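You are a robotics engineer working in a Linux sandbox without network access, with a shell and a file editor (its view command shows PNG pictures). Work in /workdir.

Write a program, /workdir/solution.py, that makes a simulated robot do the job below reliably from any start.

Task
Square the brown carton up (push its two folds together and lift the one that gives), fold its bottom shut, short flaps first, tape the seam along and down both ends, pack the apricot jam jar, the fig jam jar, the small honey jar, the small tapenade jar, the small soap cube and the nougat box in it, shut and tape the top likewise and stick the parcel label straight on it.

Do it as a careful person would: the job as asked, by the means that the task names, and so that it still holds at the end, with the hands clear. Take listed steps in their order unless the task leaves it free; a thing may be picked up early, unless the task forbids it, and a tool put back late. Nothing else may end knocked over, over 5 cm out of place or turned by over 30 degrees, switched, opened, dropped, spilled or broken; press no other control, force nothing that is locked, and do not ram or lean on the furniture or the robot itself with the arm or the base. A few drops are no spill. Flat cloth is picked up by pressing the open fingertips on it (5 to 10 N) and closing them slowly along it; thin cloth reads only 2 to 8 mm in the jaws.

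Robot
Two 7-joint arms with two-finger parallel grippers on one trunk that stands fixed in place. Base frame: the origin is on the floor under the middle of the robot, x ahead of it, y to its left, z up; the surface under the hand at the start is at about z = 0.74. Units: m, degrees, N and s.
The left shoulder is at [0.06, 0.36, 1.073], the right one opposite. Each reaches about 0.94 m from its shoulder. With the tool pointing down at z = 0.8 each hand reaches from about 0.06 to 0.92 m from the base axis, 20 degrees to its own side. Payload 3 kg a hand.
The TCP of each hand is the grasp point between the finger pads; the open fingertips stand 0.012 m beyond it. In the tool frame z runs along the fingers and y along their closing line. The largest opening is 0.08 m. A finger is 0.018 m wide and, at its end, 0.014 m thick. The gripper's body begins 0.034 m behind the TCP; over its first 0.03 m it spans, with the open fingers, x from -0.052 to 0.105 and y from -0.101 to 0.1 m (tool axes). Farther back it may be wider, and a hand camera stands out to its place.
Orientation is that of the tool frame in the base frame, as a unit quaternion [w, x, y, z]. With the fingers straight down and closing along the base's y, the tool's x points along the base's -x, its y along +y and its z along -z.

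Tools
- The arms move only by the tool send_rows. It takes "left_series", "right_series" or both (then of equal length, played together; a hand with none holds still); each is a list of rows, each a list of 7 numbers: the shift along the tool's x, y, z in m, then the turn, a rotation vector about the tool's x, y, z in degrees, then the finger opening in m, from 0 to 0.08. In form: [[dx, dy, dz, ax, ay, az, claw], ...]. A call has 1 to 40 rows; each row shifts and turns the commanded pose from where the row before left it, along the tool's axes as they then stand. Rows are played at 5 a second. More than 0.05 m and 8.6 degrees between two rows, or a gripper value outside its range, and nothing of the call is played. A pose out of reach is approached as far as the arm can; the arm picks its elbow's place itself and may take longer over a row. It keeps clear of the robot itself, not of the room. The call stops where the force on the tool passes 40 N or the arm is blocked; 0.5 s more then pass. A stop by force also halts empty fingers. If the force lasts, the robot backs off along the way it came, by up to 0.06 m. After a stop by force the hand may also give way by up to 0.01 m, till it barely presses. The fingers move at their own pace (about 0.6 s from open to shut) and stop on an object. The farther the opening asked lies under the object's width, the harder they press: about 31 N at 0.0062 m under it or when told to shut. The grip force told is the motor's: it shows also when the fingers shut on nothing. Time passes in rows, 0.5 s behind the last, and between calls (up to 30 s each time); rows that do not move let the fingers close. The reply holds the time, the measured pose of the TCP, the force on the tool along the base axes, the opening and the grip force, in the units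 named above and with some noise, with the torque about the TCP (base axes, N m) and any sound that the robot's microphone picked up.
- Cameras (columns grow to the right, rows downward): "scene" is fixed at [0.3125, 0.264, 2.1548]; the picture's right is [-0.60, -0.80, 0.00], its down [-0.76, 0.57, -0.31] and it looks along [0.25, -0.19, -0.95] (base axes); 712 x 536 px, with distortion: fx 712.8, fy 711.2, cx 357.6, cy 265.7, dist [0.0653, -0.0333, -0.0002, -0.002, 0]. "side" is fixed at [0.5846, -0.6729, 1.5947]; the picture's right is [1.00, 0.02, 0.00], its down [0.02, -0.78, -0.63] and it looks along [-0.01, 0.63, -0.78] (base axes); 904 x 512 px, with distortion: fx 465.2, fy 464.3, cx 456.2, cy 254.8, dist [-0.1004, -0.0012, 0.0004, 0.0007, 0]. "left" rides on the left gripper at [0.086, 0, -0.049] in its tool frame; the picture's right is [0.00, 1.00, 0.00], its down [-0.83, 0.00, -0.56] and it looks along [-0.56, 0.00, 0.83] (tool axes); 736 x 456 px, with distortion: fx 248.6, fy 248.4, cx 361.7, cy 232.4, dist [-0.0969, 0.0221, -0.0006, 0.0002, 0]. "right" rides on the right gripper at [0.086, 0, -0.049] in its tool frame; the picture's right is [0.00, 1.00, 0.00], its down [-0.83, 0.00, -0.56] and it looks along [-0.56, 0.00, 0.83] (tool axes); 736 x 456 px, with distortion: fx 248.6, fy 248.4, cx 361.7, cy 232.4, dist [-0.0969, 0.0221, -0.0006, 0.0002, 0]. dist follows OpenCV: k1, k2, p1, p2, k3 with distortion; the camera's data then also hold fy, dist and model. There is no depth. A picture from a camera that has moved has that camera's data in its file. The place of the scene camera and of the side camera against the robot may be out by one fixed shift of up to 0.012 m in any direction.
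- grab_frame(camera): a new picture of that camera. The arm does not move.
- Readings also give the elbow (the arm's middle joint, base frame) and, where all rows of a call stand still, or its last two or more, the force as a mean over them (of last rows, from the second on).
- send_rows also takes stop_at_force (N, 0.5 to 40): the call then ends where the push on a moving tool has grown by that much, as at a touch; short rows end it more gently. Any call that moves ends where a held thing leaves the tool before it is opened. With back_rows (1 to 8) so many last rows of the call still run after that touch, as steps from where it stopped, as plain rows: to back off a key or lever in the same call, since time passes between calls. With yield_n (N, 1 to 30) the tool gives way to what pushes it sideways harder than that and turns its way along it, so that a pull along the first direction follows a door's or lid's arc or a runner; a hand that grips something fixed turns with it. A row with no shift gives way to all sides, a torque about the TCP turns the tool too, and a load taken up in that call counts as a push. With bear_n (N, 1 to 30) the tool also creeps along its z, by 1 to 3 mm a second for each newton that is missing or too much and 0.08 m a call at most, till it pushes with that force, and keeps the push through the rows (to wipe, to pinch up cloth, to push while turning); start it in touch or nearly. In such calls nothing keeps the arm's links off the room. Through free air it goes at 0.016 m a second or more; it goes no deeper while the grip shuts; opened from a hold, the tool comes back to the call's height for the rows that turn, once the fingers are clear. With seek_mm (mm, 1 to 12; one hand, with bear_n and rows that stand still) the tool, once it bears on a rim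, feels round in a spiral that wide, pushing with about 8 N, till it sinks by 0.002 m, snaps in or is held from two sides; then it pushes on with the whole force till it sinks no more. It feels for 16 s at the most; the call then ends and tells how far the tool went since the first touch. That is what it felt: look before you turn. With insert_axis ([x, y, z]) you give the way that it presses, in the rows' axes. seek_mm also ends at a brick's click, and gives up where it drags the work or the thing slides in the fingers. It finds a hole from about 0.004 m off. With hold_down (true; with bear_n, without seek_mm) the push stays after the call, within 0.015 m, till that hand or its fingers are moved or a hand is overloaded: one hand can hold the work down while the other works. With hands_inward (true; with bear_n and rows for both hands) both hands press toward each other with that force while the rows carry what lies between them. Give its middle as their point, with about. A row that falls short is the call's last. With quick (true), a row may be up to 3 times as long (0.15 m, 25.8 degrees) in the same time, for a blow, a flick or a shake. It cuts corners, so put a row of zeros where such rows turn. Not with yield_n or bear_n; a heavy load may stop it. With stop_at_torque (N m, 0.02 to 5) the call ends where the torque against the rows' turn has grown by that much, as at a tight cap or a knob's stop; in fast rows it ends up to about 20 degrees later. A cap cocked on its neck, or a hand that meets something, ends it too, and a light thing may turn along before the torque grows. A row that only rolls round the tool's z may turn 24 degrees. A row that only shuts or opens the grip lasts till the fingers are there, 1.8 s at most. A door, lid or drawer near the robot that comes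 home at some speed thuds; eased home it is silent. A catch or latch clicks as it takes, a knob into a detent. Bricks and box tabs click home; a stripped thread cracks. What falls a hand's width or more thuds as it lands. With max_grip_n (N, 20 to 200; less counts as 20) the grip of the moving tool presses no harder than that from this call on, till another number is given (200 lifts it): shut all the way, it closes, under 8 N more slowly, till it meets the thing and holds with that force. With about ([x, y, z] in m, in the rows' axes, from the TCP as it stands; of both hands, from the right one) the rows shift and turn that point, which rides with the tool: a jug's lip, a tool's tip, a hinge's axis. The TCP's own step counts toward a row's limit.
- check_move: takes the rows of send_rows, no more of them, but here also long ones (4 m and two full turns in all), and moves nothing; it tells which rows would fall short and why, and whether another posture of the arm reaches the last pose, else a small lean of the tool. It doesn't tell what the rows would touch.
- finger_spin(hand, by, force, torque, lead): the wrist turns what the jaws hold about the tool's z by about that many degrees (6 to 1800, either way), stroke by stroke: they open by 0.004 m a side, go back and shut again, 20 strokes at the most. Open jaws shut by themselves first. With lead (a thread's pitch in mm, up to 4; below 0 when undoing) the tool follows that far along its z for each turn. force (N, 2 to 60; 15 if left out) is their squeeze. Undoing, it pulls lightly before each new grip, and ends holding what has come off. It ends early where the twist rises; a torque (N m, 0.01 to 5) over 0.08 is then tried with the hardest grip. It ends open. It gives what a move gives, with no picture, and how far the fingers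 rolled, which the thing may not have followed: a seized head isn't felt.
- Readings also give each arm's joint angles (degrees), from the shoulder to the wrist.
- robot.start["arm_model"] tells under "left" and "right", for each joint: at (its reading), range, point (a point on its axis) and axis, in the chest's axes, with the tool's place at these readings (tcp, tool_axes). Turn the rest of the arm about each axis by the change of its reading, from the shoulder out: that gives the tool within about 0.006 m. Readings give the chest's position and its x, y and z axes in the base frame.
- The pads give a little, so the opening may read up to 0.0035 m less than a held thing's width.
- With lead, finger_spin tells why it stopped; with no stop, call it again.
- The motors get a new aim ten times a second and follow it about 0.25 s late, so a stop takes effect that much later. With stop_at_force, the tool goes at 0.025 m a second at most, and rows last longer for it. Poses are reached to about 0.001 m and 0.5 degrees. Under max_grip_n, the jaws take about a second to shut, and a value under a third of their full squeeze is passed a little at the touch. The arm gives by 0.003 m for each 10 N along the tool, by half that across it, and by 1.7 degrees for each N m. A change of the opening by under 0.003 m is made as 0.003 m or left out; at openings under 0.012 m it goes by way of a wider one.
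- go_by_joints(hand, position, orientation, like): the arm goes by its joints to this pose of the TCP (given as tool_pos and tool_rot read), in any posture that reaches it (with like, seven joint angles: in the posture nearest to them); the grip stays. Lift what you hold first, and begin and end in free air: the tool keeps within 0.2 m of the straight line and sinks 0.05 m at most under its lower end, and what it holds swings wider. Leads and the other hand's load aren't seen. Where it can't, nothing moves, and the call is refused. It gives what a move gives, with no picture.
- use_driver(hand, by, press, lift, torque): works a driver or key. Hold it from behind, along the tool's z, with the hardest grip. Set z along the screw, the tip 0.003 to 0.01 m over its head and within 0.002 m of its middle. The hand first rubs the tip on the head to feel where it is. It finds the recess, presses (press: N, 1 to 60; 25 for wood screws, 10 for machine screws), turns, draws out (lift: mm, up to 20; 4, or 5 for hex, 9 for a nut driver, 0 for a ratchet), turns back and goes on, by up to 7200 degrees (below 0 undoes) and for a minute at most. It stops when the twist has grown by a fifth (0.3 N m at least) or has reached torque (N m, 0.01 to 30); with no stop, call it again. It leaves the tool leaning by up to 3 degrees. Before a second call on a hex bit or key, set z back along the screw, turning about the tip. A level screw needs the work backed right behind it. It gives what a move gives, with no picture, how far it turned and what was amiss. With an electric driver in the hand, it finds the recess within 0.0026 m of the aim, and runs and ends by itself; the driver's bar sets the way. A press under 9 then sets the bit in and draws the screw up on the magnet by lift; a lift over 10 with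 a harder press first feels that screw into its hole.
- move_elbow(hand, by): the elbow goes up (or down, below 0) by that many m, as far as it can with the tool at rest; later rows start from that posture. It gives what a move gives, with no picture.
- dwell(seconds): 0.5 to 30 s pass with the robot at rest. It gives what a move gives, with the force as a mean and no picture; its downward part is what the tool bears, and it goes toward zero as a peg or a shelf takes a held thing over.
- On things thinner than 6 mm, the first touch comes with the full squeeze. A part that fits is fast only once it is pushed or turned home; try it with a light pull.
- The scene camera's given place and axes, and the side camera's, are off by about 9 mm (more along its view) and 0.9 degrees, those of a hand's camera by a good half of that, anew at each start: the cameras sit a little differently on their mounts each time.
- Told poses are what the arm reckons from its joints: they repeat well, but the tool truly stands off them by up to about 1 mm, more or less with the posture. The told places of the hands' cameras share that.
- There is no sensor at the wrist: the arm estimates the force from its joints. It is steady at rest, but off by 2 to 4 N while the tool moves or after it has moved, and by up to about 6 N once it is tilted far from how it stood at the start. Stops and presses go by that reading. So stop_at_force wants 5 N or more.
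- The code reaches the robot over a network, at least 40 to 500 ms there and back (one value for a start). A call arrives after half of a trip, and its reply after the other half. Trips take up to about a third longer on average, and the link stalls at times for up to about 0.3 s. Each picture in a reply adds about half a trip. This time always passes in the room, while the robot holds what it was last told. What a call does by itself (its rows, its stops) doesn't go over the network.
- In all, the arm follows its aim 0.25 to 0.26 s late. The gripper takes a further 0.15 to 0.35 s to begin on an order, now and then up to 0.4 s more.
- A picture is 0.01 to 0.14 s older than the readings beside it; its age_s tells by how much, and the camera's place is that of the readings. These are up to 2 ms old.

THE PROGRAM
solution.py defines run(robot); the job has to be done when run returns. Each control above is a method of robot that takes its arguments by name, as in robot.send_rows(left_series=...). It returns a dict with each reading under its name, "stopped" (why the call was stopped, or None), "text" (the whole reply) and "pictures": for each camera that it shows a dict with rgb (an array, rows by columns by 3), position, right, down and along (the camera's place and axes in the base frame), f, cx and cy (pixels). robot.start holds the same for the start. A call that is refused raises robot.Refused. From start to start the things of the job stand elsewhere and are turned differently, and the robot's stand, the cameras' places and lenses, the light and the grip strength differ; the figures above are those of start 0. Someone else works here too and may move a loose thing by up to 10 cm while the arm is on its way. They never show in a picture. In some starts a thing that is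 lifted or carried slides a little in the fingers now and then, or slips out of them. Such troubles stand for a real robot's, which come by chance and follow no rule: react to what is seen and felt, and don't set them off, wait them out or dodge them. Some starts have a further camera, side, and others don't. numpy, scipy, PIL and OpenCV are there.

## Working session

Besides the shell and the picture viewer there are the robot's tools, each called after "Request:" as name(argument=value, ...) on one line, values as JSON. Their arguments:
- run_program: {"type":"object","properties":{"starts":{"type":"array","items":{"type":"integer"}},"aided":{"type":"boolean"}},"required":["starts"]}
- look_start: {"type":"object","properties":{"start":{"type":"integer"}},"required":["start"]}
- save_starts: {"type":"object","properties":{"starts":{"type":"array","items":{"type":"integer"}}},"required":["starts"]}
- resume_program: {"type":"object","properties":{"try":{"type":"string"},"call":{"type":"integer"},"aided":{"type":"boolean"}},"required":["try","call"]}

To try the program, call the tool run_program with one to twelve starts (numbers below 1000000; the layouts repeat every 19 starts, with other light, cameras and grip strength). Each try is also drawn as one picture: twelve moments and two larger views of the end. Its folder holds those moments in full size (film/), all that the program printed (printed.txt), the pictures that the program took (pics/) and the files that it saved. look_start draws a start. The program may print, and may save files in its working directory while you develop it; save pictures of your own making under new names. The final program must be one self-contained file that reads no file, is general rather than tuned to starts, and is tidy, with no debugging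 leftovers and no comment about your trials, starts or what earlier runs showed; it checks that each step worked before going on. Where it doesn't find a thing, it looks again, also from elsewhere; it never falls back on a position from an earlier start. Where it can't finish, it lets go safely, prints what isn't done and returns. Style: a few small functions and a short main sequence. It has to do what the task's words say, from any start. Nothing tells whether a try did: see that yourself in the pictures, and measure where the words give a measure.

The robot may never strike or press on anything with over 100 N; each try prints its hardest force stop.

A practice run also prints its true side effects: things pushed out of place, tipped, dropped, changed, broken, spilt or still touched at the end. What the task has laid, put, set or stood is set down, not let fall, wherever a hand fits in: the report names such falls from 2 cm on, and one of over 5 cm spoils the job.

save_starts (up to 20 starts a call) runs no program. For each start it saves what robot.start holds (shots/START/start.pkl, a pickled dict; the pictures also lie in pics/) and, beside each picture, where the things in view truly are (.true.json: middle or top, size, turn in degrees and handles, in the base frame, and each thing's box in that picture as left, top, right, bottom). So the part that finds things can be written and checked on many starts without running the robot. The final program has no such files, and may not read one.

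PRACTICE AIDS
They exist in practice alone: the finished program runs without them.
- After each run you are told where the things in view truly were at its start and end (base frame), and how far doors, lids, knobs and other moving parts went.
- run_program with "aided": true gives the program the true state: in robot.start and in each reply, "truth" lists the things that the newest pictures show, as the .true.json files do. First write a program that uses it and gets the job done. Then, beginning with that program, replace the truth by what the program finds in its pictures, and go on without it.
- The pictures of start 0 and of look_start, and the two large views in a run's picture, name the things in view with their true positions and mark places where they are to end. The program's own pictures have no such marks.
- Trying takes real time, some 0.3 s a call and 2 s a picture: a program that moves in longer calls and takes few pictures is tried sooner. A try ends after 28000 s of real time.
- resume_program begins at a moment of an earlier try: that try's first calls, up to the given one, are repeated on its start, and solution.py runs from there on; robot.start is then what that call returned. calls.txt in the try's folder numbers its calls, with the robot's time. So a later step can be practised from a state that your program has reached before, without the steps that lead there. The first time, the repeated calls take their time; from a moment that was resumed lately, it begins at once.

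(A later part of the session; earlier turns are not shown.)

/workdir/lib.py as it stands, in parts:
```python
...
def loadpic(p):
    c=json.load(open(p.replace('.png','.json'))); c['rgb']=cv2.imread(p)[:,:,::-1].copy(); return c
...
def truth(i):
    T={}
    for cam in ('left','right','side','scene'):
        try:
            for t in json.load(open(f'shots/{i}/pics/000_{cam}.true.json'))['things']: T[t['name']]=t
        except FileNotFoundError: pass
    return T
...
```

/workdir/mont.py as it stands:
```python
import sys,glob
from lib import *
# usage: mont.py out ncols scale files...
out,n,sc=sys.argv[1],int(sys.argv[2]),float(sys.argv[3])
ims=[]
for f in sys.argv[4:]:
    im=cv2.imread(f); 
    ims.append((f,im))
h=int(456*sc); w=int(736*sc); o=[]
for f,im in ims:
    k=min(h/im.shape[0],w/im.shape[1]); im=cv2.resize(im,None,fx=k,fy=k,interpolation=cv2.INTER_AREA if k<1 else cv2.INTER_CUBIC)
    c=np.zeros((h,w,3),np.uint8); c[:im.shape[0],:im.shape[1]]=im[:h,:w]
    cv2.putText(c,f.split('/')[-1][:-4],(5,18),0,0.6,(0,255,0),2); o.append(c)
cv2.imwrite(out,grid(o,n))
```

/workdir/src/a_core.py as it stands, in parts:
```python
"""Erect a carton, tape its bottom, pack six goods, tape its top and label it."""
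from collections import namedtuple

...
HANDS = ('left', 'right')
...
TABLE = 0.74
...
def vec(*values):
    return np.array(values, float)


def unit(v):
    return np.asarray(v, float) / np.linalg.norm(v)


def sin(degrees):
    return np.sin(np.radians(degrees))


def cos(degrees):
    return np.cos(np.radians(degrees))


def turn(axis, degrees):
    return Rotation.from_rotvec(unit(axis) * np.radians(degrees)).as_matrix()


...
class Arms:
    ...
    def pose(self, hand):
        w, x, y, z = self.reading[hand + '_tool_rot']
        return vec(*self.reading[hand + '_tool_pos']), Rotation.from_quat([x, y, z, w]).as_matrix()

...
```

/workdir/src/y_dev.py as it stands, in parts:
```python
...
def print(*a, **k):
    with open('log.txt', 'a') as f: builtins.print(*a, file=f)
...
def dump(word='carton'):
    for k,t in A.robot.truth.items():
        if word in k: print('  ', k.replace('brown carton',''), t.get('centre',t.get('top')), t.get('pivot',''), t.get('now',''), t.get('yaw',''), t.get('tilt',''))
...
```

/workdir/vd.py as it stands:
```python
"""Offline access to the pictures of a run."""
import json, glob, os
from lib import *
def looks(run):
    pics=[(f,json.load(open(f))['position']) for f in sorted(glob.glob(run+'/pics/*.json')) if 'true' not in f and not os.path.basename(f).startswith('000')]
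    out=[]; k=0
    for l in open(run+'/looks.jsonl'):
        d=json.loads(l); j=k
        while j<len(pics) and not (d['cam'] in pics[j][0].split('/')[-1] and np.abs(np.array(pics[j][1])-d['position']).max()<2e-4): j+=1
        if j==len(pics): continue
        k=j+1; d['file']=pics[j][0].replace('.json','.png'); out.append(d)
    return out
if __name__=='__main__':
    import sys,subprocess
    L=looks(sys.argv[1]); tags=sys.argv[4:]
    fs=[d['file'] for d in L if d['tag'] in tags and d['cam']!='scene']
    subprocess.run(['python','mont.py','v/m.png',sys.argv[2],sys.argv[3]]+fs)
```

View /workdir/v/m.png

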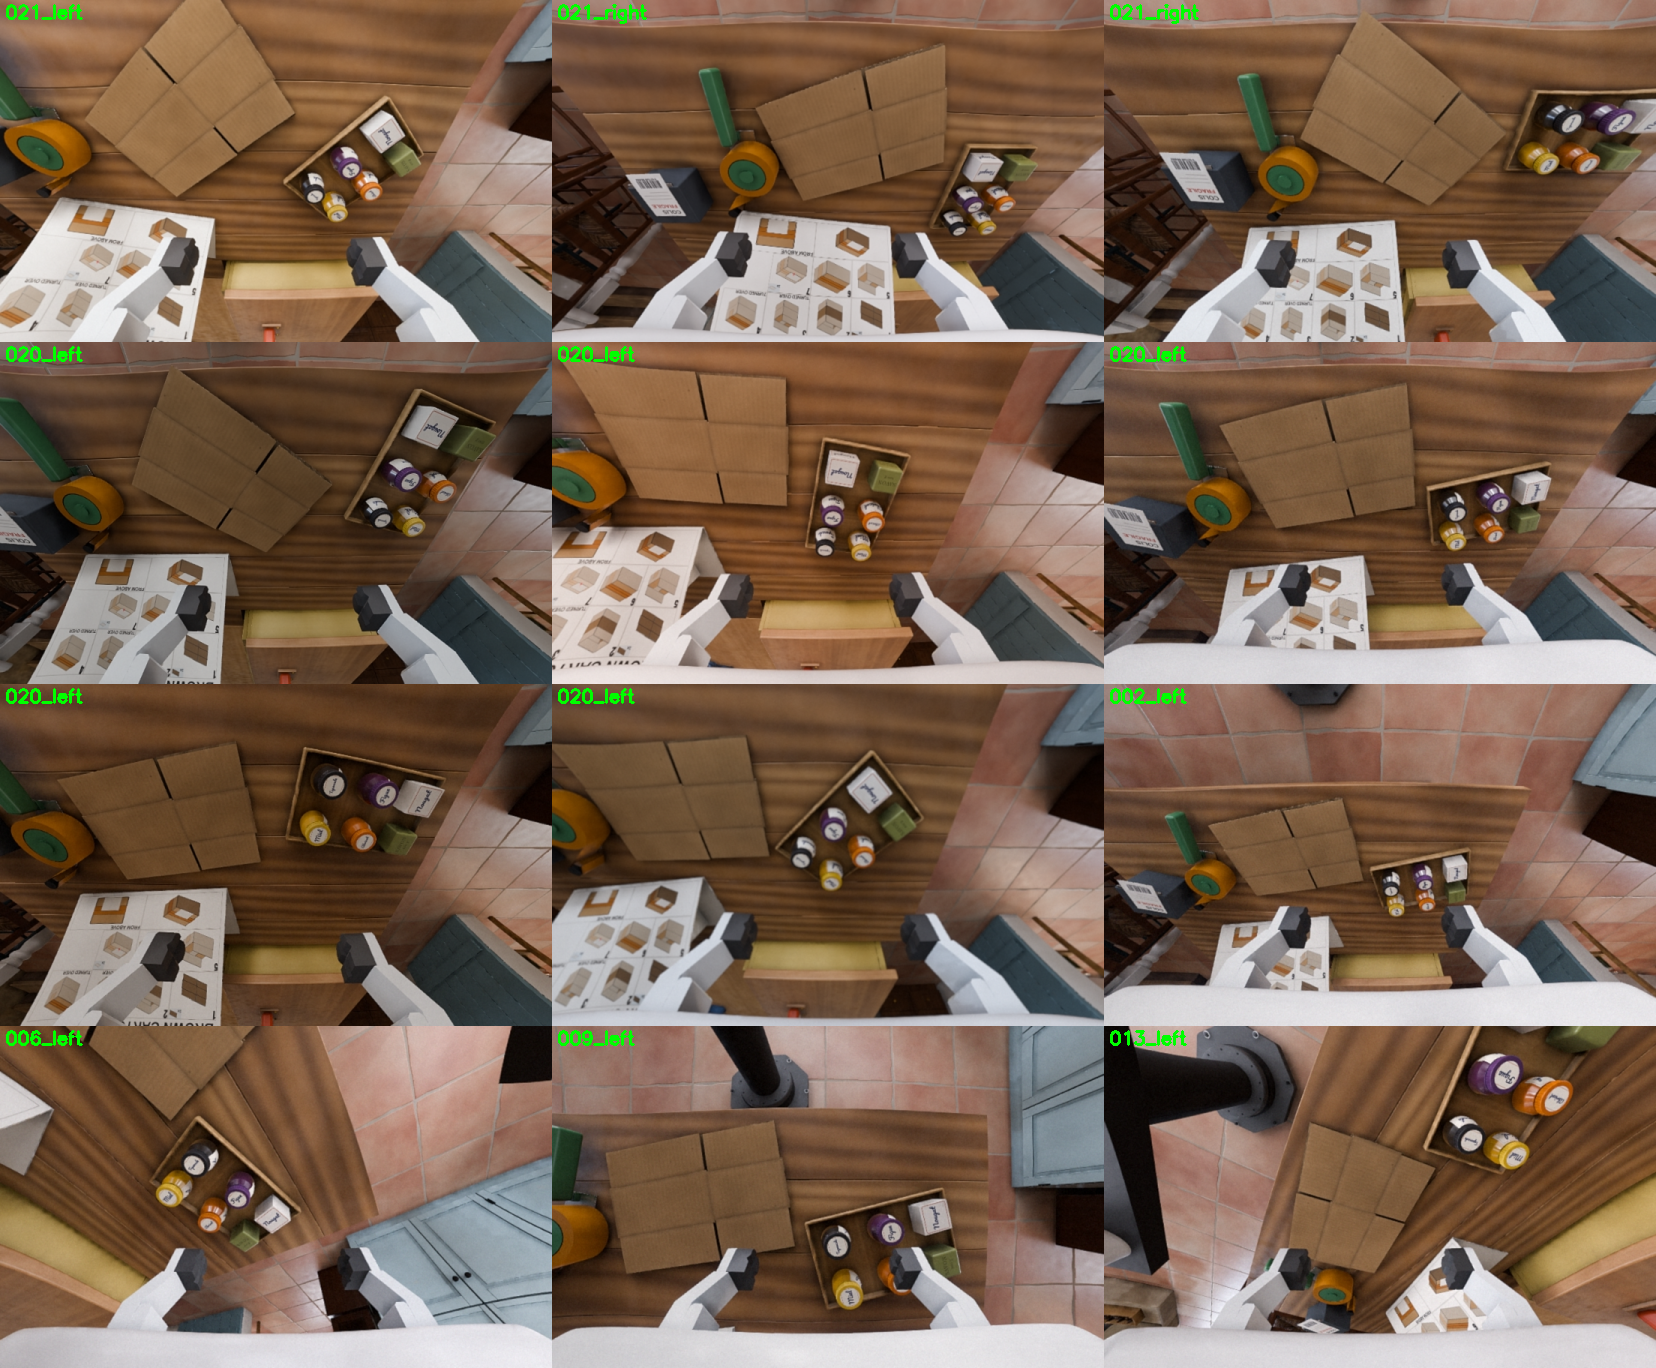

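```bash
cd /workdir; mkdir -p old; cp -r src old/src_058; cat > src/b_eye.py <<'E'


# ---------------------------------------------------------------- cameras

class View:
    """A picture with its camera, whose place on its mount is put right by `error` (shift, turn)."""

    def __init__(self, picture, error=np.zeros(6)):
        self.picture, self.rgb = picture, np.ascontiguousarray(picture['rgb'], np.uint8)
        told = np.column_stack([picture[k] for k in ('right', 'down', 'along')])
        told = Rotation.from_matrix(told).as_matrix()
        self.place = picture['position'] + told @ error[:3]
        self.axes = told @ Rotation.from_rotvec(error[3:]).as_matrix()
        self.focus = vec(picture['f'], picture.get('fy', picture['f']))
        self.centre, self.dist = vec(picture['cx'], picture['cy']), vec(*picture.get('dist', [0] * 5))

    def pixels(self, points):
        local = (points - self.place) @ self.axes
        x, y = np.moveaxis(np.clip(local[..., :2] / np.maximum(local[..., 2:], 1e-3), -3, 3), -1, 0)
        k1, k2, p1, p2, k3 = self.dist
        r2 = x * x + y * y
        scale = 1 + np.minimum(r2, 4) * (k1 + np.minimum(r2, 4) * (k2 + np.minimum(r2, 4) * k3))
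        bent = x * scale + 2 * p1 * x * y + p2 * (r2 + 2 * x * x), y * scale + 2 * p2 * x * y + p1 * (r2 + 2 * y * y)
        return np.stack(bent, -1) * self.focus + self.centre

    def rays(self, pixels):
        """Unit directions in the camera's own axes."""
        plain = ((np.reshape(pixels, (-1, 1, 2)) - self.centre) / self.focus).astype(float)
        plain = cv2.undistortPointsIter(plain, np.eye(3), self.dist, None, None, (3, 40, 1e-9))[:, 0]
        rays = np.c_[plain, np.ones(len(plain))]
        return rays / np.linalg.norm(rays, axis=1, keepdims=True)


def mount_error(pictures):
    """The shift and turn of a hand's camera that make the rays to the features in its pictures meet."""
    sift, found = cv2.SIFT_create(2500, contrastThreshold=0.012), []
    for view in map(View, pictures):
        points, marks = sift.detectAndCompute(cv2.cvtColor(view.rgb, cv2.COLOR_RGB2GRAY), None)
        found.append((view.rays([p.pt for p in points]), marks))
    pairs = []
    for i, j in combinations(range(len(pictures)), 2):
        same = [a for a, b in cv2.BFMatcher().knnMatch(found[i][1], found[j][1], k=2) if a.distance < 0.75 * b.distance]
        pairs.append((i, j, found[i][0][[m.queryIdx for m in same]], found[j][0][[m.trainIdx for m in same]]))

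    def misses(error):
        views, out = [View(p, error) for p in pictures], []
        for i, j, a, b in pairs:
            a, b, base = a @ views[i].axes.T, b @ views[j].axes.T, unit(views[j].place - views[i].place)
            spread = np.hypot(np.linalg.norm(np.cross(a, base), axis=1), np.linalg.norm(np.cross(b, base), axis=1))
            out.append(np.cross(a, b) @ base / spread)
        return np.r_[np.concatenate(out), error * 0.1]

    error = np.zeros(6)
    for scale in (0.01, 0.003, 0.0012):
        error = least_squares(misses, error, loss='arctan', f_scale=scale).x
    global LAST; LAST = misses(error), [len(p[2]) for p in pairs]
    return error
E
sed -i 's/^from collections import namedtuple/from collections import namedtuple\nfrom itertools import combinations, product/' src/a_core.py
cat > off.py <<'E'
import glob,json,time,pickle,os,sys
from lib import loadpic, grid
from vd import looks
def dbg(*a,**k): pass
exec(''.join(open(f).read() for f in sorted(glob.glob('src/[a-x]*.py'))))
RUNS=[f'runs/058_start{s}' for s in (38,39,41,46,50,52,54,56)]+['runs/056_start6','runs/056_start15']
ERR=pickle.load(open('err.pkl','rb')) if os.path.exists('err.pkl') else {}
def view(run,d): return View(loadpic(d['file']),ERR.get((run,d['cam']),np.zeros(6)))
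E
cat > t_cal.py <<'E'
exec(open('off.py').read())
for run in RUNS:
    L=looks(run)
    for h in HANDS:
        P=[loadpic(d['file']) for d in L if d['tag']=='cal' and d['cam']==h]
        if not P: continue
        t=time.time(); e=mount_error(P); ERR[run,h]=e; m=LAST[0]
        sub=[mount_error(P[:k]+P[k+1:])-e for k in (0,4)]; 
        print(run[5:],h[0],np.round(e[:3]*1e3,1),np.round(np.degrees(e[3:]),2),(abs(m)<0.003).sum(),len(m),'%.2f'%(1e3*np.median(abs(m[abs(m)<0.003]))),np.round(np.abs(sub).max(0)*1e3,1),'f%.0f'%P[0]['f'],P[0]['rgb'].shape[:2],P[0]['dist'][:2])
pickle.dump(ERR,open('err.pkl','wb'))
E
time python t_cal.py
```

```text
058_start38 l [-1.  -1.2  5.9] [ 0.19  0.1  -0.25] 522 1207 0.97 [0.7 3.2 5.4 1.5 3.5 2.3] f249 (456, 736) [-0.0969, 0.0221]
058_start38 r [ 0.5 -1.9 -9. ] [ 0.12 -0.23 -0.05] 674 1574 0.86 [0.  0.2 0.2 0.7 0.4 0.6] f249 (456, 736) [-0.0969, 0.0221]
058_start39 l [0.2 4.  5.4] [0.45 0.15 0.2 ] 479 1182 0.86 [1.3 1.5 3.5 1.2 4.1 0.9] f249 (456, 736) [-0.0969, 0.0221]
058_start39 r [ 0.2 -0.2 -1.1] [-0.22  0.11 -0.27] 478 1177 0.79 [2.6 0.8 1.2 1.4 3.4 1.9] f249 (456, 736) [-0.0969, 0.0221]
058_start41 l [ 2.1  6.4 -7.1] [ 0.24  0.56 -0.02] 405 1073 0.83 [0.1 1.  1.6 0.2 0.5 0.8] f249 (456, 736) [-0.0969, 0.0221]
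058_start41 r [ 3.7 -0.1  1.1] [0.4  0.04 0.03] 549 1448 0.77 [2.  3.4 6.  2.3 2.8 2.9] f249 (456, 736) [-0.0969, 0.0221]
058_start46 l [-4.8 -4.9  0.6] [ 0.03 -0.32 -0.19] 460 1069 0.95 [0.  0.4 0.6 0.5 0.5 0.1] f249 (456, 736) [-0.0969, 0.0221]
058_start46 r [ 0.9  0.8 -3.4] [-0.39  0.03  0.27] 367 889 0.88 [2.9 4.7 5.9 1.6 3.2 1.5] f249 (456, 736) [-0.0969, 0.0221]
058_start50 l [ 1.  -0.4 -3.6] [0.37 0.09 0.52] 454 1145 0.93 [0.5 1.5 2.9 0.5 0.5 1.8] f249 (456, 736) [-0.0969, 0.0221]
058_start50 r [ 5.5 -2.  -5.1] [-0.06  0.11  0.17] 703 1503 0.84 [0.1 0.6 1.3 0.2 0.8 0.8] f249 (456, 736) [-0.0969, 0.0221]
058_start52 l [-1.2  3.  -9. ] [-0.23  0.42  0.17] 489 1298 0.86 [0.1 0.5 0.9 0.3 0.3 0.4] f249 (456, 736) [-0.0969, 0.0221]
058_start52 r [0.4 2.6 6. ] [-1.02 -0.15  0.71] 402 1029 0.83 [0.4 0.1 0.3 0.5 0.4 0.6] f249 (456, 736) [-0.0969, 0.0221]
058_start54 l [ 6.  -4.6  7.3] [ 0.13 -0.12  0.06] 410 1098 0.81 [1.2 1.3 1.3 4.2 4.4 0.5] f249 (456, 736) [-0.0969, 0.0221]
058_start54 r [-0.4 -1.  -3.9] [-0.07  0.03  0.11] 469 1244 0.82 [0.  0.2 1.2 0.7 0.3 0.4] f249 (456, 736) [-0.0969, 0.0221]
058_start56 l [-3.4  4.7 -3. ] [ 0.04 -0.06 -0.44] 505 1089 0.93 [0.  0.2 0.5 0.2 0.3 0.8] f249 (456, 736) [-0.0969, 0.0221]
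058_start56 r [ 2.1 -3.2  2.4] [-0.16  0.35 -0.19] 396 1024 0.73 [0.2 0.4 1.4 0.6 0.2 0.5] f249 (456, 736) [-0.0969, 0.0221]
056_start6 l [5.2 4.7 2.1] [-0.37  0.03 -0.43] 469 1236 0.83 [1.7 0.3 2.2 3.9 6.  1.7] f249 (456, 736) [-0.0969, 0.0221]
056_start6 r [ 0.8 -5.3 -0.2] [ 0.33  0.42 -0.21] 543 1314 0.74 [0.7 1.  2.2 0.2 1.5 1.1] f249 (456, 736) [-0.0969, 0.0221]
056_start15 l [-5.6  5.8  3.4] [ 0.49 -0.33 -0.06] 483 1241 0.86 [1.7 0.4 2.1 3.8 4.5 2.8] f249 (456, 736) [-0.0969, 0.0221]
056_start15 r [  6.5  -4.3 -10.1] [-0.04  0.05  0.15] 704 1491 0.77 [0.1 0.1 0.3 0.4 0.5 0.6] f249 (456, 736) [-0.0969, 0.0221]
real	1m4.513s
user	1m13.520s
sys	0m4.416s
```

```bash
cd /workdir; python - <<'E'
from vd import *
L=looks('runs/056_start6'); print([d['tag']+d['cam'][0] for d in L])
for tag in ('flat','t_open'):
    T={}
    for d in L:
        if d['tag']==tag: T.update(d['truth'])
    print(tag)
    for k,t in T.items():
        if 'carton' in k: print('  ',k[13:],{a:b for a,b in t.items() if a not in('name','box','foot_top_z','range','axis','kind')})
print([truth(i).get('fig jam jar',{}).get('foot_top_z') for i in range(19)])
T={}
for d in L: T.update(d['truth'])
for k,t in T.items():
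    if 'carton' not in k: print(k,{a:b for a,b in t.items() if a not in('name','box')})
E
python vd.py runs/056_start6 4 0.56 tube b_open b_short b_swung b_spread held b_taped on_end t_open t_long t_spread t_packed t_short t_raised t_taped
```

```text
['call', 'calr', 'call', 'calr', 'call', 'calr', 'call', 'calr', 'call', 'calr', 'flatl', 'flatr', 'flatl', 'flatr', 'tubel', 'tuber', 'b_openl', 'b_openr', 'b_shortl', 'b_shortr', 'b_swungl', 'b_swungr', 'b_spreadl', 'b_spreadr', 'heldr', 'helds', 'gun_farr', 'gunr', 'b_tapedl', 'b_tapedr', 'on_endl', 'on_endr', 't_openl', 't_openr', 't_longl', 't_longr', 't_spreadl', 't_spreadr', 'good_farl', 'good_nearl', 'packedl', 'good_farl', 'good_nearl', 'packedl', 'good_farl', 'good_nearl', 'packedl', 'good_farl', 'good_nearl', 'packedl', 'good_farl', 'good_nearl', 'packedl', 'good_farl', 'good_nearl', 'packedl', 't_packedl', 't_packedr', 't_shortl', 't_shortr', 't_raisedl', 't_raisedr', 'heldr', 'helds', 'gun_farr', 'gunr', 't_tapedl', 't_tapedr', 'label_farr', 'labelr', 'label_nearr', 'label_heldr', 'aborts', 'abortl', 'abortr']
flat
    {'centre': [0.537, -0.059, 0.741], 'size': [0.2, 0.095, 0.003], 'yaw': -71.0, 'tilt': 0}
   inside {'top': [0.498, -0.073, 0.813], 'size': [0.188, 0.128], 'yaw': -71.0}
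   back wall {'centre': [0.584, -0.191, 0.75], 'moves': 'turns', 'pivot': [0.617, -0.285, 0.748], 'now': 178.0, 'shut_open': [90.0, 0.0]}
   left wall {'centre': [0.527, -0.03, 0.747], 'moves': 'turns', 'pivot': [0.55, -0.096, 0.748], 'now': 2.0, 'shut_open': [90.0, 0.0]}
   back bottom flap {'centre': [0.505, -0.218, 0.75], 'handles': [[0.49, -0.258, 0.75]], 'moves': 'turns', 'pivot': [0.539, -0.206, 0.75], 'now': 0.0, 'shut_open': [90.0, 0.0]}
   back top flap {'centre': [0.687, -0.208, 0.75], 'handles': [[0.712, -0.199, 0.75]], 'moves': 'turns', 'pivot': [0.653, -0.219, 0.75], 'now': 0.0, 'shut_open': [90.0, 0.0]}
   front bottom flap {'centre': [0.484, -0.13, 0.741], 'handles': [[0.448, -0.109, 0.741]], 'moves': 'turns', 'pivot': [0.518, -0.119, 0.741], 'now': 0.0, 'shut_open': [90.0, 0.0]}
   left bottom flap {'centre': [0.452, -0.056, 0.747], 'handles': [[0.434, -0.087, 0.748]], 'moves': 'turns', 'pivot': [0.486, -0.045, 0.747], 'now': 0.0, 'shut_open': [90.0, 0.0]}
   front top flap {'centre': [0.615, -0.031, 0.742], 'handles': [[0.641, -0.022, 0.742]], 'moves': 'turns', 'pivot': [0.582, -0.043, 0.741], 'now': 0.1, 'shut_open': [90.0, 0.0]}
   left top flap {'centre': [0.602, -0.004, 0.747], 'handles': [[0.628, 0.005, 0.747]], 'moves': 'turns', 'pivot': [0.569, -0.016, 0.747], 'now': 0.0, 'shut_open': [90.0, 0.0]}
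t_open
    {'centre': [0.574, -0.008, 0.789], 'size': [0.2, 0.095, 0.003], 'yaw': 0.0, 'tilt': 90}
   inside {'top': [0.574, -0.079, 0.747], 'size': [0.188, 0.128], 'yaw': 0.0}
   back top flap {'centre': [0.574, -0.151, 0.872], 'handles': [[0.574, -0.15, 0.899]], 'moves': 'turns', 'pivot': [0.574, -0.151, 0.836], 'now': 0.7, 'shut_open': [90.0, 0.0]}
   front top flap {'centre': [0.574, -0.008, 0.872], 'handles': [[0.574, -0.009, 0.899]], 'moves': 'turns', 'pivot': [0.574, -0.008, 0.836], 'now': 1.0, 'shut_open': [90.0, 0.0]}
   left top flap {'centre': [0.473, -0.079, 0.868], 'handles': [[0.474, -0.079, 0.896]], 'moves': 'turns', 'pivot': [0.473, -0.079, 0.833], 'now': 1.3, 'shut_open': [90.0, 0.0]}
   right top flap {'centre': [0.676, -0.08, 0.868], 'handles': [[0.676, -0.08, 0.896]], 'moves': 'turns', 'pivot': [0.676, -0.08, 0.833], 'now': -0.6, 'shut_open': [90.0, 0.0]}
   back wall {'centre': [0.574, -0.151, 0.789], 'moves': 'turns', 'pivot': [0.674, -0.15, 0.789], 'now': 90.1, 'shut_open': [90.0, 0.0]}
   left wall {'centre': [0.473, -0.079, 0.789], 'moves': 'turns', 'pivot': [0.474, -0.149, 0.789], 'now': 89.9, 'shut_open': [90.0, 0.0]}
[[0.745, 0.803], [0.745, 0.803], [0.745, 0.803], [0.745, 0.803], [0.745, 0.803], [0.745, 0.803], [0.745, 0.803], [0.745, 0.803], [0.745, 0.803], [0.745, 0.803], [0.745, 0.803], [0.745, 0.803], [0.745, 0.803], [0.745, 0.803], [0.745, 0.803], [0.745, 0.803], [0.745, 0.803], [0.745, 0.803], [0.745, 0.803]]
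apricot jam jar {'centre': [0.644, -0.11, 0.775], 'size': [0.049, 0.049, 0.058], 'yaw': 9.0, 'tilt': 0, 'foot_top_z': [0.746, 0.804]}
fig jam jar {'centre': [0.643, -0.042, 0.775], 'size': [0.049, 0.049, 0.058], 'yaw': 12.0, 'tilt': 0, 'foot_top_z': [0.746, 0.804]}
small honey jar {'centre': [0.507, -0.107, 0.775], 'size': [0.049, 0.049, 0.058], 'yaw': 9.0, 'tilt': 0, 'foot_top_z': [0.746, 0.804]}
small tapenade jar {'centre': [0.507, -0.042, 0.775], 'size': [0.049, 0.049, 0.058], 'yaw': 11.0, 'tilt': 0, 'foot_top_z': [0.746, 0.804]}
small soap cube {'centre': [0.576, -0.109, 0.765], 'size': [0.046, 0.046, 0.045], 'yaw': 0.0, 'tilt': 0, 'foot_top_z': [0.743, 0.788]}
nougat box {'centre': [0.576, -0.042, 0.763], 'size': [0.05, 0.05, 0.04], 'yaw': 0.0, 'tilt': 0, 'foot_top_z': [0.743, 0.783]}
parcel label {'centre': [0.498, -0.086, 0.938], 'size': [0.076, 0.114, 0.0], 'yaw': -106.0, 'tilt': 64, 'foot_top_z': [0.884, 0.991]}
green tape gun {'centre': [0.605, -0.397, 0.769], 'size': [0.307, 0.125, 0.058], 'yaw': 1.0, 'tilt': 0, 'foot_top_z': [0.74, 0.798], 'handles': [[0.512, -0.416, 0.769]]}
label feeder {'centre': [0.677, -0.56, 0.777], 'size': [0.12, 0.118, 0.075], 'yaw': -73.0, 'tilt': 0, 'foot_top_z': [0.74, 0.815]}
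goods tray {'centre': [0.708, 0.191, 0.748], 'size': [0.165, 0.26, 0.016], 'yaw': 12.0, 'tilt': 0, 'foot_top_z': [0.74, 0.756]}
```

View /workdir/v/m.png

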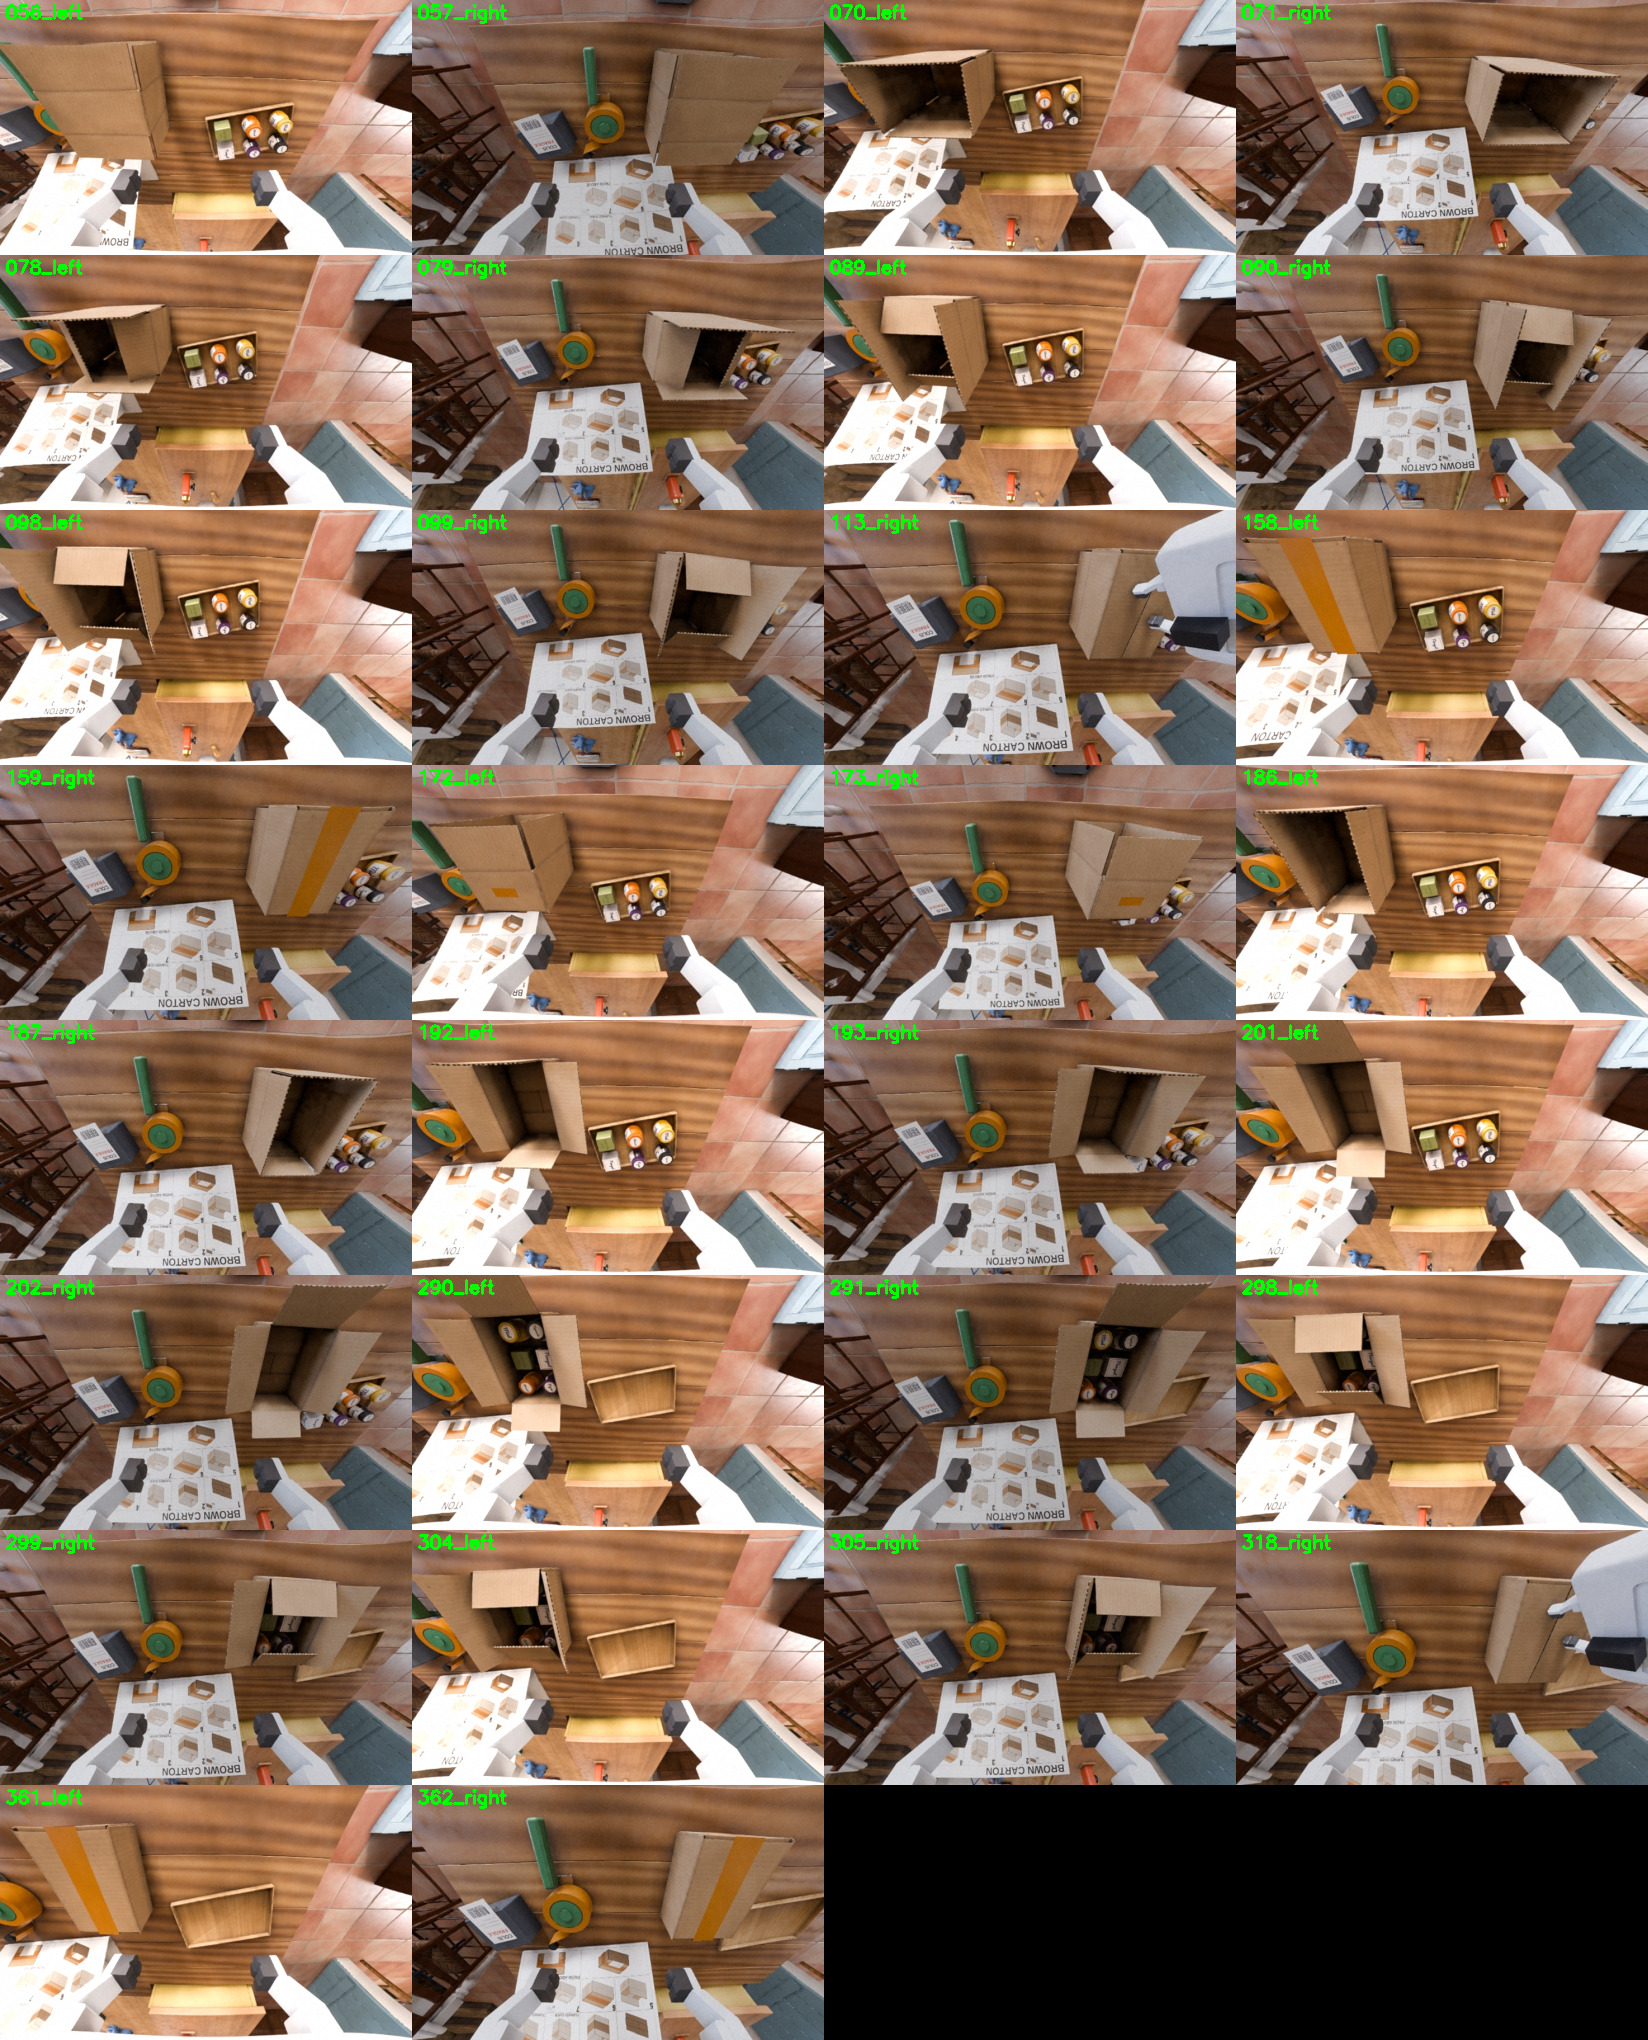

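```bash
cd /workdir; cat > src/b_eye.py <<'E'


# ---------------------------------------------------------------- cameras

class View:
    """A picture with its camera, whose place on its mount is put right by `error` (shift, turn)."""

    def __init__(self, picture, error=np.zeros(6)):
        told = Rotation.from_matrix(np.column_stack([picture[k] for k in ('right', 'down', 'along')]))
        self.place = picture['position'] + told.apply(error[:3])
        self.axes = (told * Rotation.from_rotvec(error[3:])).as_matrix()
        self.focus = vec(picture['f'], picture.get('fy', picture['f']))
        self.centre, self.dist = vec(picture['cx'], picture['cy']), vec(*picture.get('dist', [0] * 5))
        self.rgb, self.fields = np.ascontiguousarray(picture['rgb'], np.uint8), {}

    def pixels(self, points):
        local = (points - self.place) @ self.axes
        depth = np.maximum(local[..., 2], 1e-3)
        x, y = local[..., 0] / depth, local[..., 1] / depth
        k1, k2, p1, p2, k3 = self.dist
        r2 = np.minimum(x * x + y * y, 5)
        scale = 1 + r2 * (k1 + r2 * (k2 + r2 * k3)) + 2 * (p1 * y + p2 * x)
        return (np.stack([x * scale + p2 * r2, y * scale + p1 * r2], -1) * self.focus + self.centre).astype(np.float32)

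    def on_level(self, pixels, z):
        """Where the rays through the pixels meet the height z."""
        plain = (np.reshape(pixels, (-1, 1, 2)).astype(float) - self.centre) / self.focus
        plain = cv2.undistortPointsIter(plain, np.eye(3), self.dist, None, None, (3, 20, 1e-9))[:, 0]
        rays = np.c_[plain, np.ones(len(plain))] @ self.axes.T
        return self.place + rays * (z - self.place[2]) / rays[:, 2:]

    def sample(self, image, points):
        return cv2.remap(image, self.pixels(points), None, cv2.INTER_LINEAR)

    def edges(self, blur):
        """For each pixel, how clear an edge is there and which way it runs, as a vector at twice its angle."""
        if not self.fields:
            tones = np.log(cv2.GaussianBlur(self.rgb.astype(np.float32), (0, 0), SIG) + 12)
            tones = tones @ np.float32([(0.3, WA, 0), (0.5, -WA, WB), (0.2, 0, -WB)])
            gy, gx = np.gradient(tones, axis=(0, 1))
            field = np.dstack([(gx * gx - gy * gy).sum(2), (2 * gx * gy).sum(2)])
            self.fields[0] = field / ((gx * gx + gy * gy).sum(2, keepdims=True) + SOFT ** 2)
        if blur not in self.fields:
            self.fields[blur] = cv2.GaussianBlur(self.fields[0], (0, 0), blur)
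        return self.fields[blur]

SIG, WA, WB, SOFT = 0.7, 2.0, 1.0, 0.03
def level_grid(middle, z, reach, pitch):
    steps = np.arange(-reach, reach, pitch)
    return np.stack(np.broadcast_arrays(middle[0] + steps[:, None], middle[1] + steps, z), -1)


def mount_error(pictures):
    """The shift and turn of a hand's camera that make its pictures agree on the table top."""
    sift, found = cv2.SIFT_create(3000, contrastThreshold=0.008), []
    grid = level_grid((0.64, pictures[0]['position'][1]), TABLE, 0.32, 0.001)
    for view in map(View, pictures):
        plan = view.sample(cv2.cvtColor(view.rgb, cv2.COLOR_RGB2GRAY), grid)
        points, marks = sift.detectAndCompute(plan, None)
        spots = grid[0, 0] + 0.001 * np.array([(p.pt[1] - 0.25, p.pt[0] - 0.25, 0) for p in points])
        found.append((spots, view.pixels(spots), marks))
    pairs = []
    for (i, a), (j, b) in combinations(enumerate(found), 2):
        near = (np.abs(a[0][:, None, :2] - b[0][:, :2]).max(2) < 0.05).astype(np.uint8)
        same = [m[0] for m in cv2.BFMatcher().knnMatch(a[2], b[2], 2, near)
                if len(m) == 2 and m[0].distance < 0.7 * m[1].distance]
        if same:
            pairs.append((i, j, a[1][[m.queryIdx for m in same]], b[1][[m.trainIdx for m in same]]))

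    def misses(error):
        views, out = [View(p, error) for p in pictures], [0.1 * error]
        for i, j, a, b in pairs:
            gap, base = views[i].on_level(a, TABLE) - views[j].on_level(b, TABLE), views[i].place - views[j].place
            way = views[i].on_level(a, TABLE) - views[i].place
            way = base - way * base[2] / way[:, 2:]         # a feature above the table misses only along this way
            way /= np.linalg.norm(way, axis=1, keepdims=True)
            out += [np.cross(gap, way)[:, 2], HW * (gap * way).sum(1)]
        return np.concatenate(out)

    error = np.zeros(6)
    for scale in (0.003, 0.001, 0.0004):
        error = least_squares(misses, error, loss='arctan', f_scale=scale).x
    global LAST; LAST = misses(error), [len(p[2]) for p in pairs]
    return error
HW=1

# ---------------------------------------------------------------- fitting shapes to pictures

def placed(points, poses):
    """The points of a shape at each of the poses (x, y, yaw)."""
    x, y, yaw = np.reshape(poses, (-1, 3)).T[..., None]
    u, v, z = np.reshape(points, (-1, 3)).T
    return np.stack(np.broadcast_arrays(x + u * cos(yaw) - v * sin(yaw), y + u * sin(yaw) + v * cos(yaw), z), -1)


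def strokes(corners, length=0.008):
    """Cuts a line through the corners into short strokes."""
    points = np.vstack([np.linspace(a, b, int(np.linalg.norm(b - a) / length) + 1, endpoint=False)
                        for a, b in zip(corners, corners[1:])] + [corners[-1]])
    return np.stack([points[:-1], points[1:]], 1)


def borders(panels):
    return np.vstack([strokes([o, o + a, o + a + b, o + b, o]) for o, a, b in panels])


def in_sight(lines, panels, pose, view):
    """The strokes that none of the panels (corner, side, side) hides."""
    eye = turn(Z, -pose[2]) @ (view.place - vec(*pose[:2], 0))
    middles, seen = lines.mean(1), np.ones(len(lines), bool)
    for origin, a, b in panels:
        local = np.linalg.inv(np.column_stack([a, b, unit(np.cross(a, b))]))
        near, far = local @ (eye - origin), (middles - origin) @ local.T
        hit = near + (far - near) * near[2] / (near[2] - far[:, 2:] + 1e-9)
        seen &= ~((far[:, 2] * np.sign(near[2]) < -0.004) & (np.abs(hit[:, :2] - 0.5).max(1) < 0.5))
    return lines[seen]


def clarity(view, lines, blur):
    """How well the picture's edges follow the strokes (poses, strokes, 2 ends, 3), from -1 to 1 for each."""
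    ends = view.pixels(lines)
    way = ends[:, :, 1] - ends[:, :, 0]
    field = cv2.remap(view.edges(blur), (ends[:, :, 0] + ends[:, :, 1]) / 2, None, cv2.INTER_LINEAR)
    u, v = way[..., 0], way[..., 1]
    return (field[..., 0] * (v * v - u * u) - field[..., 1] * 2 * u * v) / (u * u + v * v + 1e-6)


def fit(sights, guess, spans, pitch=(0.007, 0.007, 4)):
    """The pose within `spans` of the guess at which the (view, strokes) match best, and how well they do."""
    def merit(poses, blur, skip=1):
        return np.concatenate([np.hstack([
            clarity(view, placed(lines[::skip], part).reshape(len(part), -1, 2, 3), blur) for view, lines in sights
        ]).mean(1) for part in np.array_split(poses, len(poses) // 1000 + 1)])

    poses = guess + np.array(list(product(*(p * np.arange(-(s // p), s // p + 1) for s, p in zip(spans, pitch)))))
    skip = max(1, sum(len(lines) for _, lines in sights) // 150)
    poses = poses[np.argsort(-merit(poses, 4, skip))[:60]]
    steps = np.array(list(product((0, -1, 1), repeat=3))) * pitch * (np.array(spans) > 0)
    for blur, size in ((2.5, 0.5), (1.5, 0.3), (1, 0.15), (1, 0.1), (1, 0.05), (1, 0.03)):
        around = poses[:, None] + size * steps
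        merits = merit(around.reshape(-1, 3), blur).reshape(len(poses), -1)
        order = np.argsort(-merits.max(1))[:len(poses) // 3 + 1]
        poses = around[order, merits[order].argmax(1)]
    return poses[0], merits.max()


def fit_panels(views, panels, guess, spans):
    lines = borders(panels)
    return fit([(view, in_sight(lines, panels, guess, view)) for view in views], guess, spans)


# ---------------------------------------------------------------- the carton's shapes

FLAP = 0.07
HALF_LONG, HALF_WIDE = 0.1015, 0.0715      # centre to the middle of a wall
ON_FLAPS, ON_BOTTOM = 0.1665, 0.098        # height of the shut upper face


def flat_panels():
    """The upper layer of the flat carton: a short and a long wall with their flaps."""
    panels = []
    for first, width, hinge, z in ((-0.17, 0.14, 0.0445, 0.0085), (-0.03, 0.2, 0.0475, 0.0105)):
        panels.append((vec(first, -hinge, TABLE + z), width * X, 2 * hinge * Y))
        panels += [(vec(first + 0.003, s * hinge, TABLE + z), (width - 0.006) * X, s * FLAP * Y) for s in (-1, 1)]
    return panels


def flap_panel(height, side, angle):
    """Flap on the wall toward `side`. Angle 0 is upright, 90 shut."""
    reach, half, sunk = (HALF_LONG, 0.067, 0.0045) if side[0] else (HALF_WIDE, 0.097, 0.0015)
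    edge = half * np.cross(Z, side)
    return reach * side + (TABLE + height - sunk) * Z - edge, 2 * edge, FLAP * (Z * cos(angle) - side * sin(angle))


def box_panels(height, angles):
    """The standing carton, its upper flaps (near, far, left, right) at these angles."""
    corners = [vec(u * 0.1025, v * 0.0725, TABLE + 0.001) for u, v in ((1, 1), (-1, 1), (-1, -1), (1, -1), (1, 1))]
    walls = [(a, b - a, (height - 0.003) * Z) for a, b in zip(corners, corners[1:])]
    return walls + [flap_panel(height, side, angle) for side, angle in zip((-X, X, Y, -Y), angles)]
E
python t_cal.py
```

```text
058_start38 l [-0.9 -1.8  5.7] [ 0.06  0.11 -0.22] 1262 2800 0.83 [0.3 0.4 1.1 1.  1.8 1.4] f249 (456, 736) [-0.0969, 0.0221]
058_start38 r [ 0.6 -2.3 -7.9] [ 0.12 -0.13 -0.15] 1087 2720 0.83 [0.1 0.  0.9 1.2 0.2 0.3] f249 (456, 736) [-0.0969, 0.0221]
058_start39 l [0.4 2.8 6.3] [0.32 0.27 0.03] 948 2206 0.83 [0.3 1.1 1.5 0.9 2.9 3.8] f249 (456, 736) [-0.0969, 0.0221]
058_start39 r [ 0.5 -0.6 -1.5] [-0.38  0.11 -0.27] 769 1838 0.93 [0.2 1.5 2.9 1.7 1.1 2. ] f249 (456, 736) [-0.0969, 0.0221]
058_start41 l [ 2.   6.7 -8.9] [0.06 0.65 0.  ] 954 2542 0.68 [0.4 0.4 0.2 1.  0.7 1.5] f249 (456, 736) [-0.0969, 0.0221]
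058_start41 r [ 3.2 -1.7  2. ] [0.21 0.2  0.02] 871 2232 0.95 [0.8 1.5 1.2 2.9 4.9 3.7] f249 (456, 736) [-0.0969, 0.0221]
058_start46 l [-6.2 -3.5 -2. ] [ 0.03 -0.1  -0.13] 1184 2814 0.73 [1.1 1.3 2.1 0.9 3.3 1.9] f249 (456, 736) [-0.0969, 0.0221]
058_start46 r [ 1.1  0.9 -2.3] [-0.26  0.07  0.27] 1103 2734 0.73 [0.1 0.8 1.8 0.1 0.8 1.5] f249 (456, 736) [-0.0969, 0.0221]
058_start50 l [ 1.2 -0.6 -4.2] [0.25 0.19 0.37] 1035 2444 0.71 [0.1 1.3 1.7 1.1 1.6 2.5] f249 (456, 736) [-0.0969, 0.0221]
058_start50 r [ 6.4 -1.2 -6.6] [-0.09  0.07  0.13] 1148 3408 0.84 [0.4 0.7 0.7 1.6 1.3 1.2] f249 (456, 736) [-0.0969, 0.0221]
058_start52 l [ -1.2   3.1 -10.3] [-0.33  0.53  0.11] 1014 2564 0.86 [0.2 1.5 1.6 1.9 1.4 1.7] f249 (456, 736) [-0.0969, 0.0221]
058_start52 r [0.9 3.4 5.1] [-1.02 -0.15  0.64] 1072 2948 0.54 [0.3 0.9 2.2 1.3 2.  1.8] f249 (456, 736) [-0.0969, 0.0221]
058_start54 l [ 5.8 -4.5  6.1] [-0.    0.04  0.03] 982 2524 0.69 [0.2 0.8 0.8 1.5 0.3 0.5] f249 (456, 736) [-0.0969, 0.0221]
058_start54 r [-0.3 -2.  -2.3] [-0.17  0.05  0.12] 1026 2688 0.67 [0.1 1.3 2.7 1.6 1.8 2.8] f249 (456, 736) [-0.0969, 0.0221]
058_start56 l [-2.9  3.9 -1.7] [-0.04 -0.06 -0.5 ] 710 1738 0.76 [0.6 0.7 0.8 1.2 1.6 2.4] f249 (456, 736) [-0.0969, 0.0221]
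058_start56 r [ 2.3 -8.5 10.5] [-0.26  0.46 -0.31] 994 2596 0.94 [ 0.5  6.3 10.4  0.9  2.6  2.4] f249 (456, 736) [-0.0969, 0.0221]
056_start6 l [4.7 4.3 1.9] [-0.52  0.16 -0.45] 897 2430 0.77 [0.1 0.2 0.2 0.1 0.3 0.1] f249 (456, 736) [-0.0969, 0.0221]
056_start6 r [ 1.4 -4.9 -0.7] [ 0.31  0.34 -0.18] 987 2866 0.95 [0.4 1.  1.9 0.8 1.2 0.8] f249 (456, 736) [-0.0969, 0.0221]
056_start15 l [-4.4  5.6  1. ] [ 0.16 -0.37 -0.31] 1052 2350 0.77 [0.9 0.4 0.4 0.3 3.5 1. ] f249 (456, 736) [-0.0969, 0.0221]
056_start15 r [ 7.  -4.4 -9.8] [-0.09  0.01  0.12] 918 2410 0.63 [0.4 0.7 0.8 0.9 1.9 1. ] f249 (456, 736) [-0.0969, 0.0221]
```

```bash
cd /workdir; cat >> off.py <<'E'
def tflat(L,i):
    for e in [L[i]]+L[i-1:i]+L[i+1:i+2]+L[i::-1]+L[i:]:
        t=e['truth'].get('brown carton inside')
        if t and e['tag'] in ('cal','flat'): y=t['yaw']; return vec(*(vec(*t['top']) + turn(Z, y) @ vec(0.07, 0.042, 0))[:2], y)
def draw(v,lines,pose,sc=1):
    im=cv2.resize(v.rgb[:,:,::-1],None,fx=sc,fy=sc,interpolation=cv2.INTER_CUBIC)
    for p in v.pixels(placed(lines.mean(1),pose)[0]): cv2.circle(im,tuple(int(x) for x in (p+0.5)*sc),1,(0,255,0),-1)
    return im
def f1(v,k=1): return ' '.join('%5.1f'%x for x in np.asarray(v)*k)
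K=vec(1e3,1e3,1)
E
cat > t_flat.py <<'E'
exec(open('off.py').read())
for run in RUNS:
    L=looks(run); i=[d['tag'] for d in L].index('flat'); tr=tflat(L,i)
    V=[view(run,d) for d in L[i:i+2]]; t=time.time()
    p,m=fit_panels(V,flat_panels(),vec(0.6,0,-70),(0.14,0.25,180)); t=time.time()-t
    s=[fit_panels([v],flat_panels(),p,(0.01,0.01,2)) for v in V]
    print(run[5:],f1(p-tr,K),'m %.2f t %.1f'%(m,t),*[('|',f1(q-tr,K),round(float(n),2)) for q,n in s])
cv2.imwrite('v/m.png',draw(V[1],borders(flat_panels()),p,2))
E
python t_flat.py
```

```text
058_start38   1.0   1.1   0.3 m 0.55 t 6.4 ('|', '  1.3   2.1   0.2', 0.59) ('|', '  0.3  -0.2   0.2', 0.56)
058_start39   0.1  -1.2  -0.3 m 0.53 t 7.0 ('|', ' -0.9   1.0  -0.2', 0.54) ('|', '  1.2  -2.6  -0.5', 0.58)
058_start41   0.6   1.7  -0.1 m 0.52 t 7.0 ('|', '  0.3   2.4   0.1', 0.52) ('|', '  0.6   0.9  -0.2', 0.54)
058_start46   0.7  -0.1   0.1 m 0.54 t 7.3 ('|', '  2.1  -1.0   0.2', 0.56) ('|', '  0.0  -0.3   0.0', 0.55)
058_start50   1.0  -0.1  -0.2 m 0.56 t 6.6 ('|', '  1.2   0.6  -0.1', 0.61) ('|', '  0.9  -1.0  -0.4', 0.53)
058_start52  -0.6  -0.9  -0.4 m 0.56 t 6.6 ('|', ' -0.9  -0.5  -0.4', 0.57) ('|', '  0.1  -1.2  -0.3', 0.55)
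058_start54   0.6  -0.2   0.0 m 0.55 t 7.0 ('|', '  1.1   0.5   0.1', 0.57) ('|', '  0.1  -1.4   0.0', 0.56)
058_start56  -0.1  -2.1   0.4 m 0.46 t 6.7 ('|', '  1.3  -2.4   0.4', 0.55) ('|', ' -3.8   0.4   0.8', 0.45)
056_start6   0.1  -0.2   0.4 m 0.53 t 7.9 ('|', '  0.1  -1.4   0.3', 0.52) ('|', '  0.3   0.3   0.4', 0.56)
056_start15   0.6  -0.6  -0.1 m 0.54 t 7.8 ('|', '  1.0  -0.5  -0.1', 0.56) ('|', '  0.3  -1.1  -0.3', 0.53)
```

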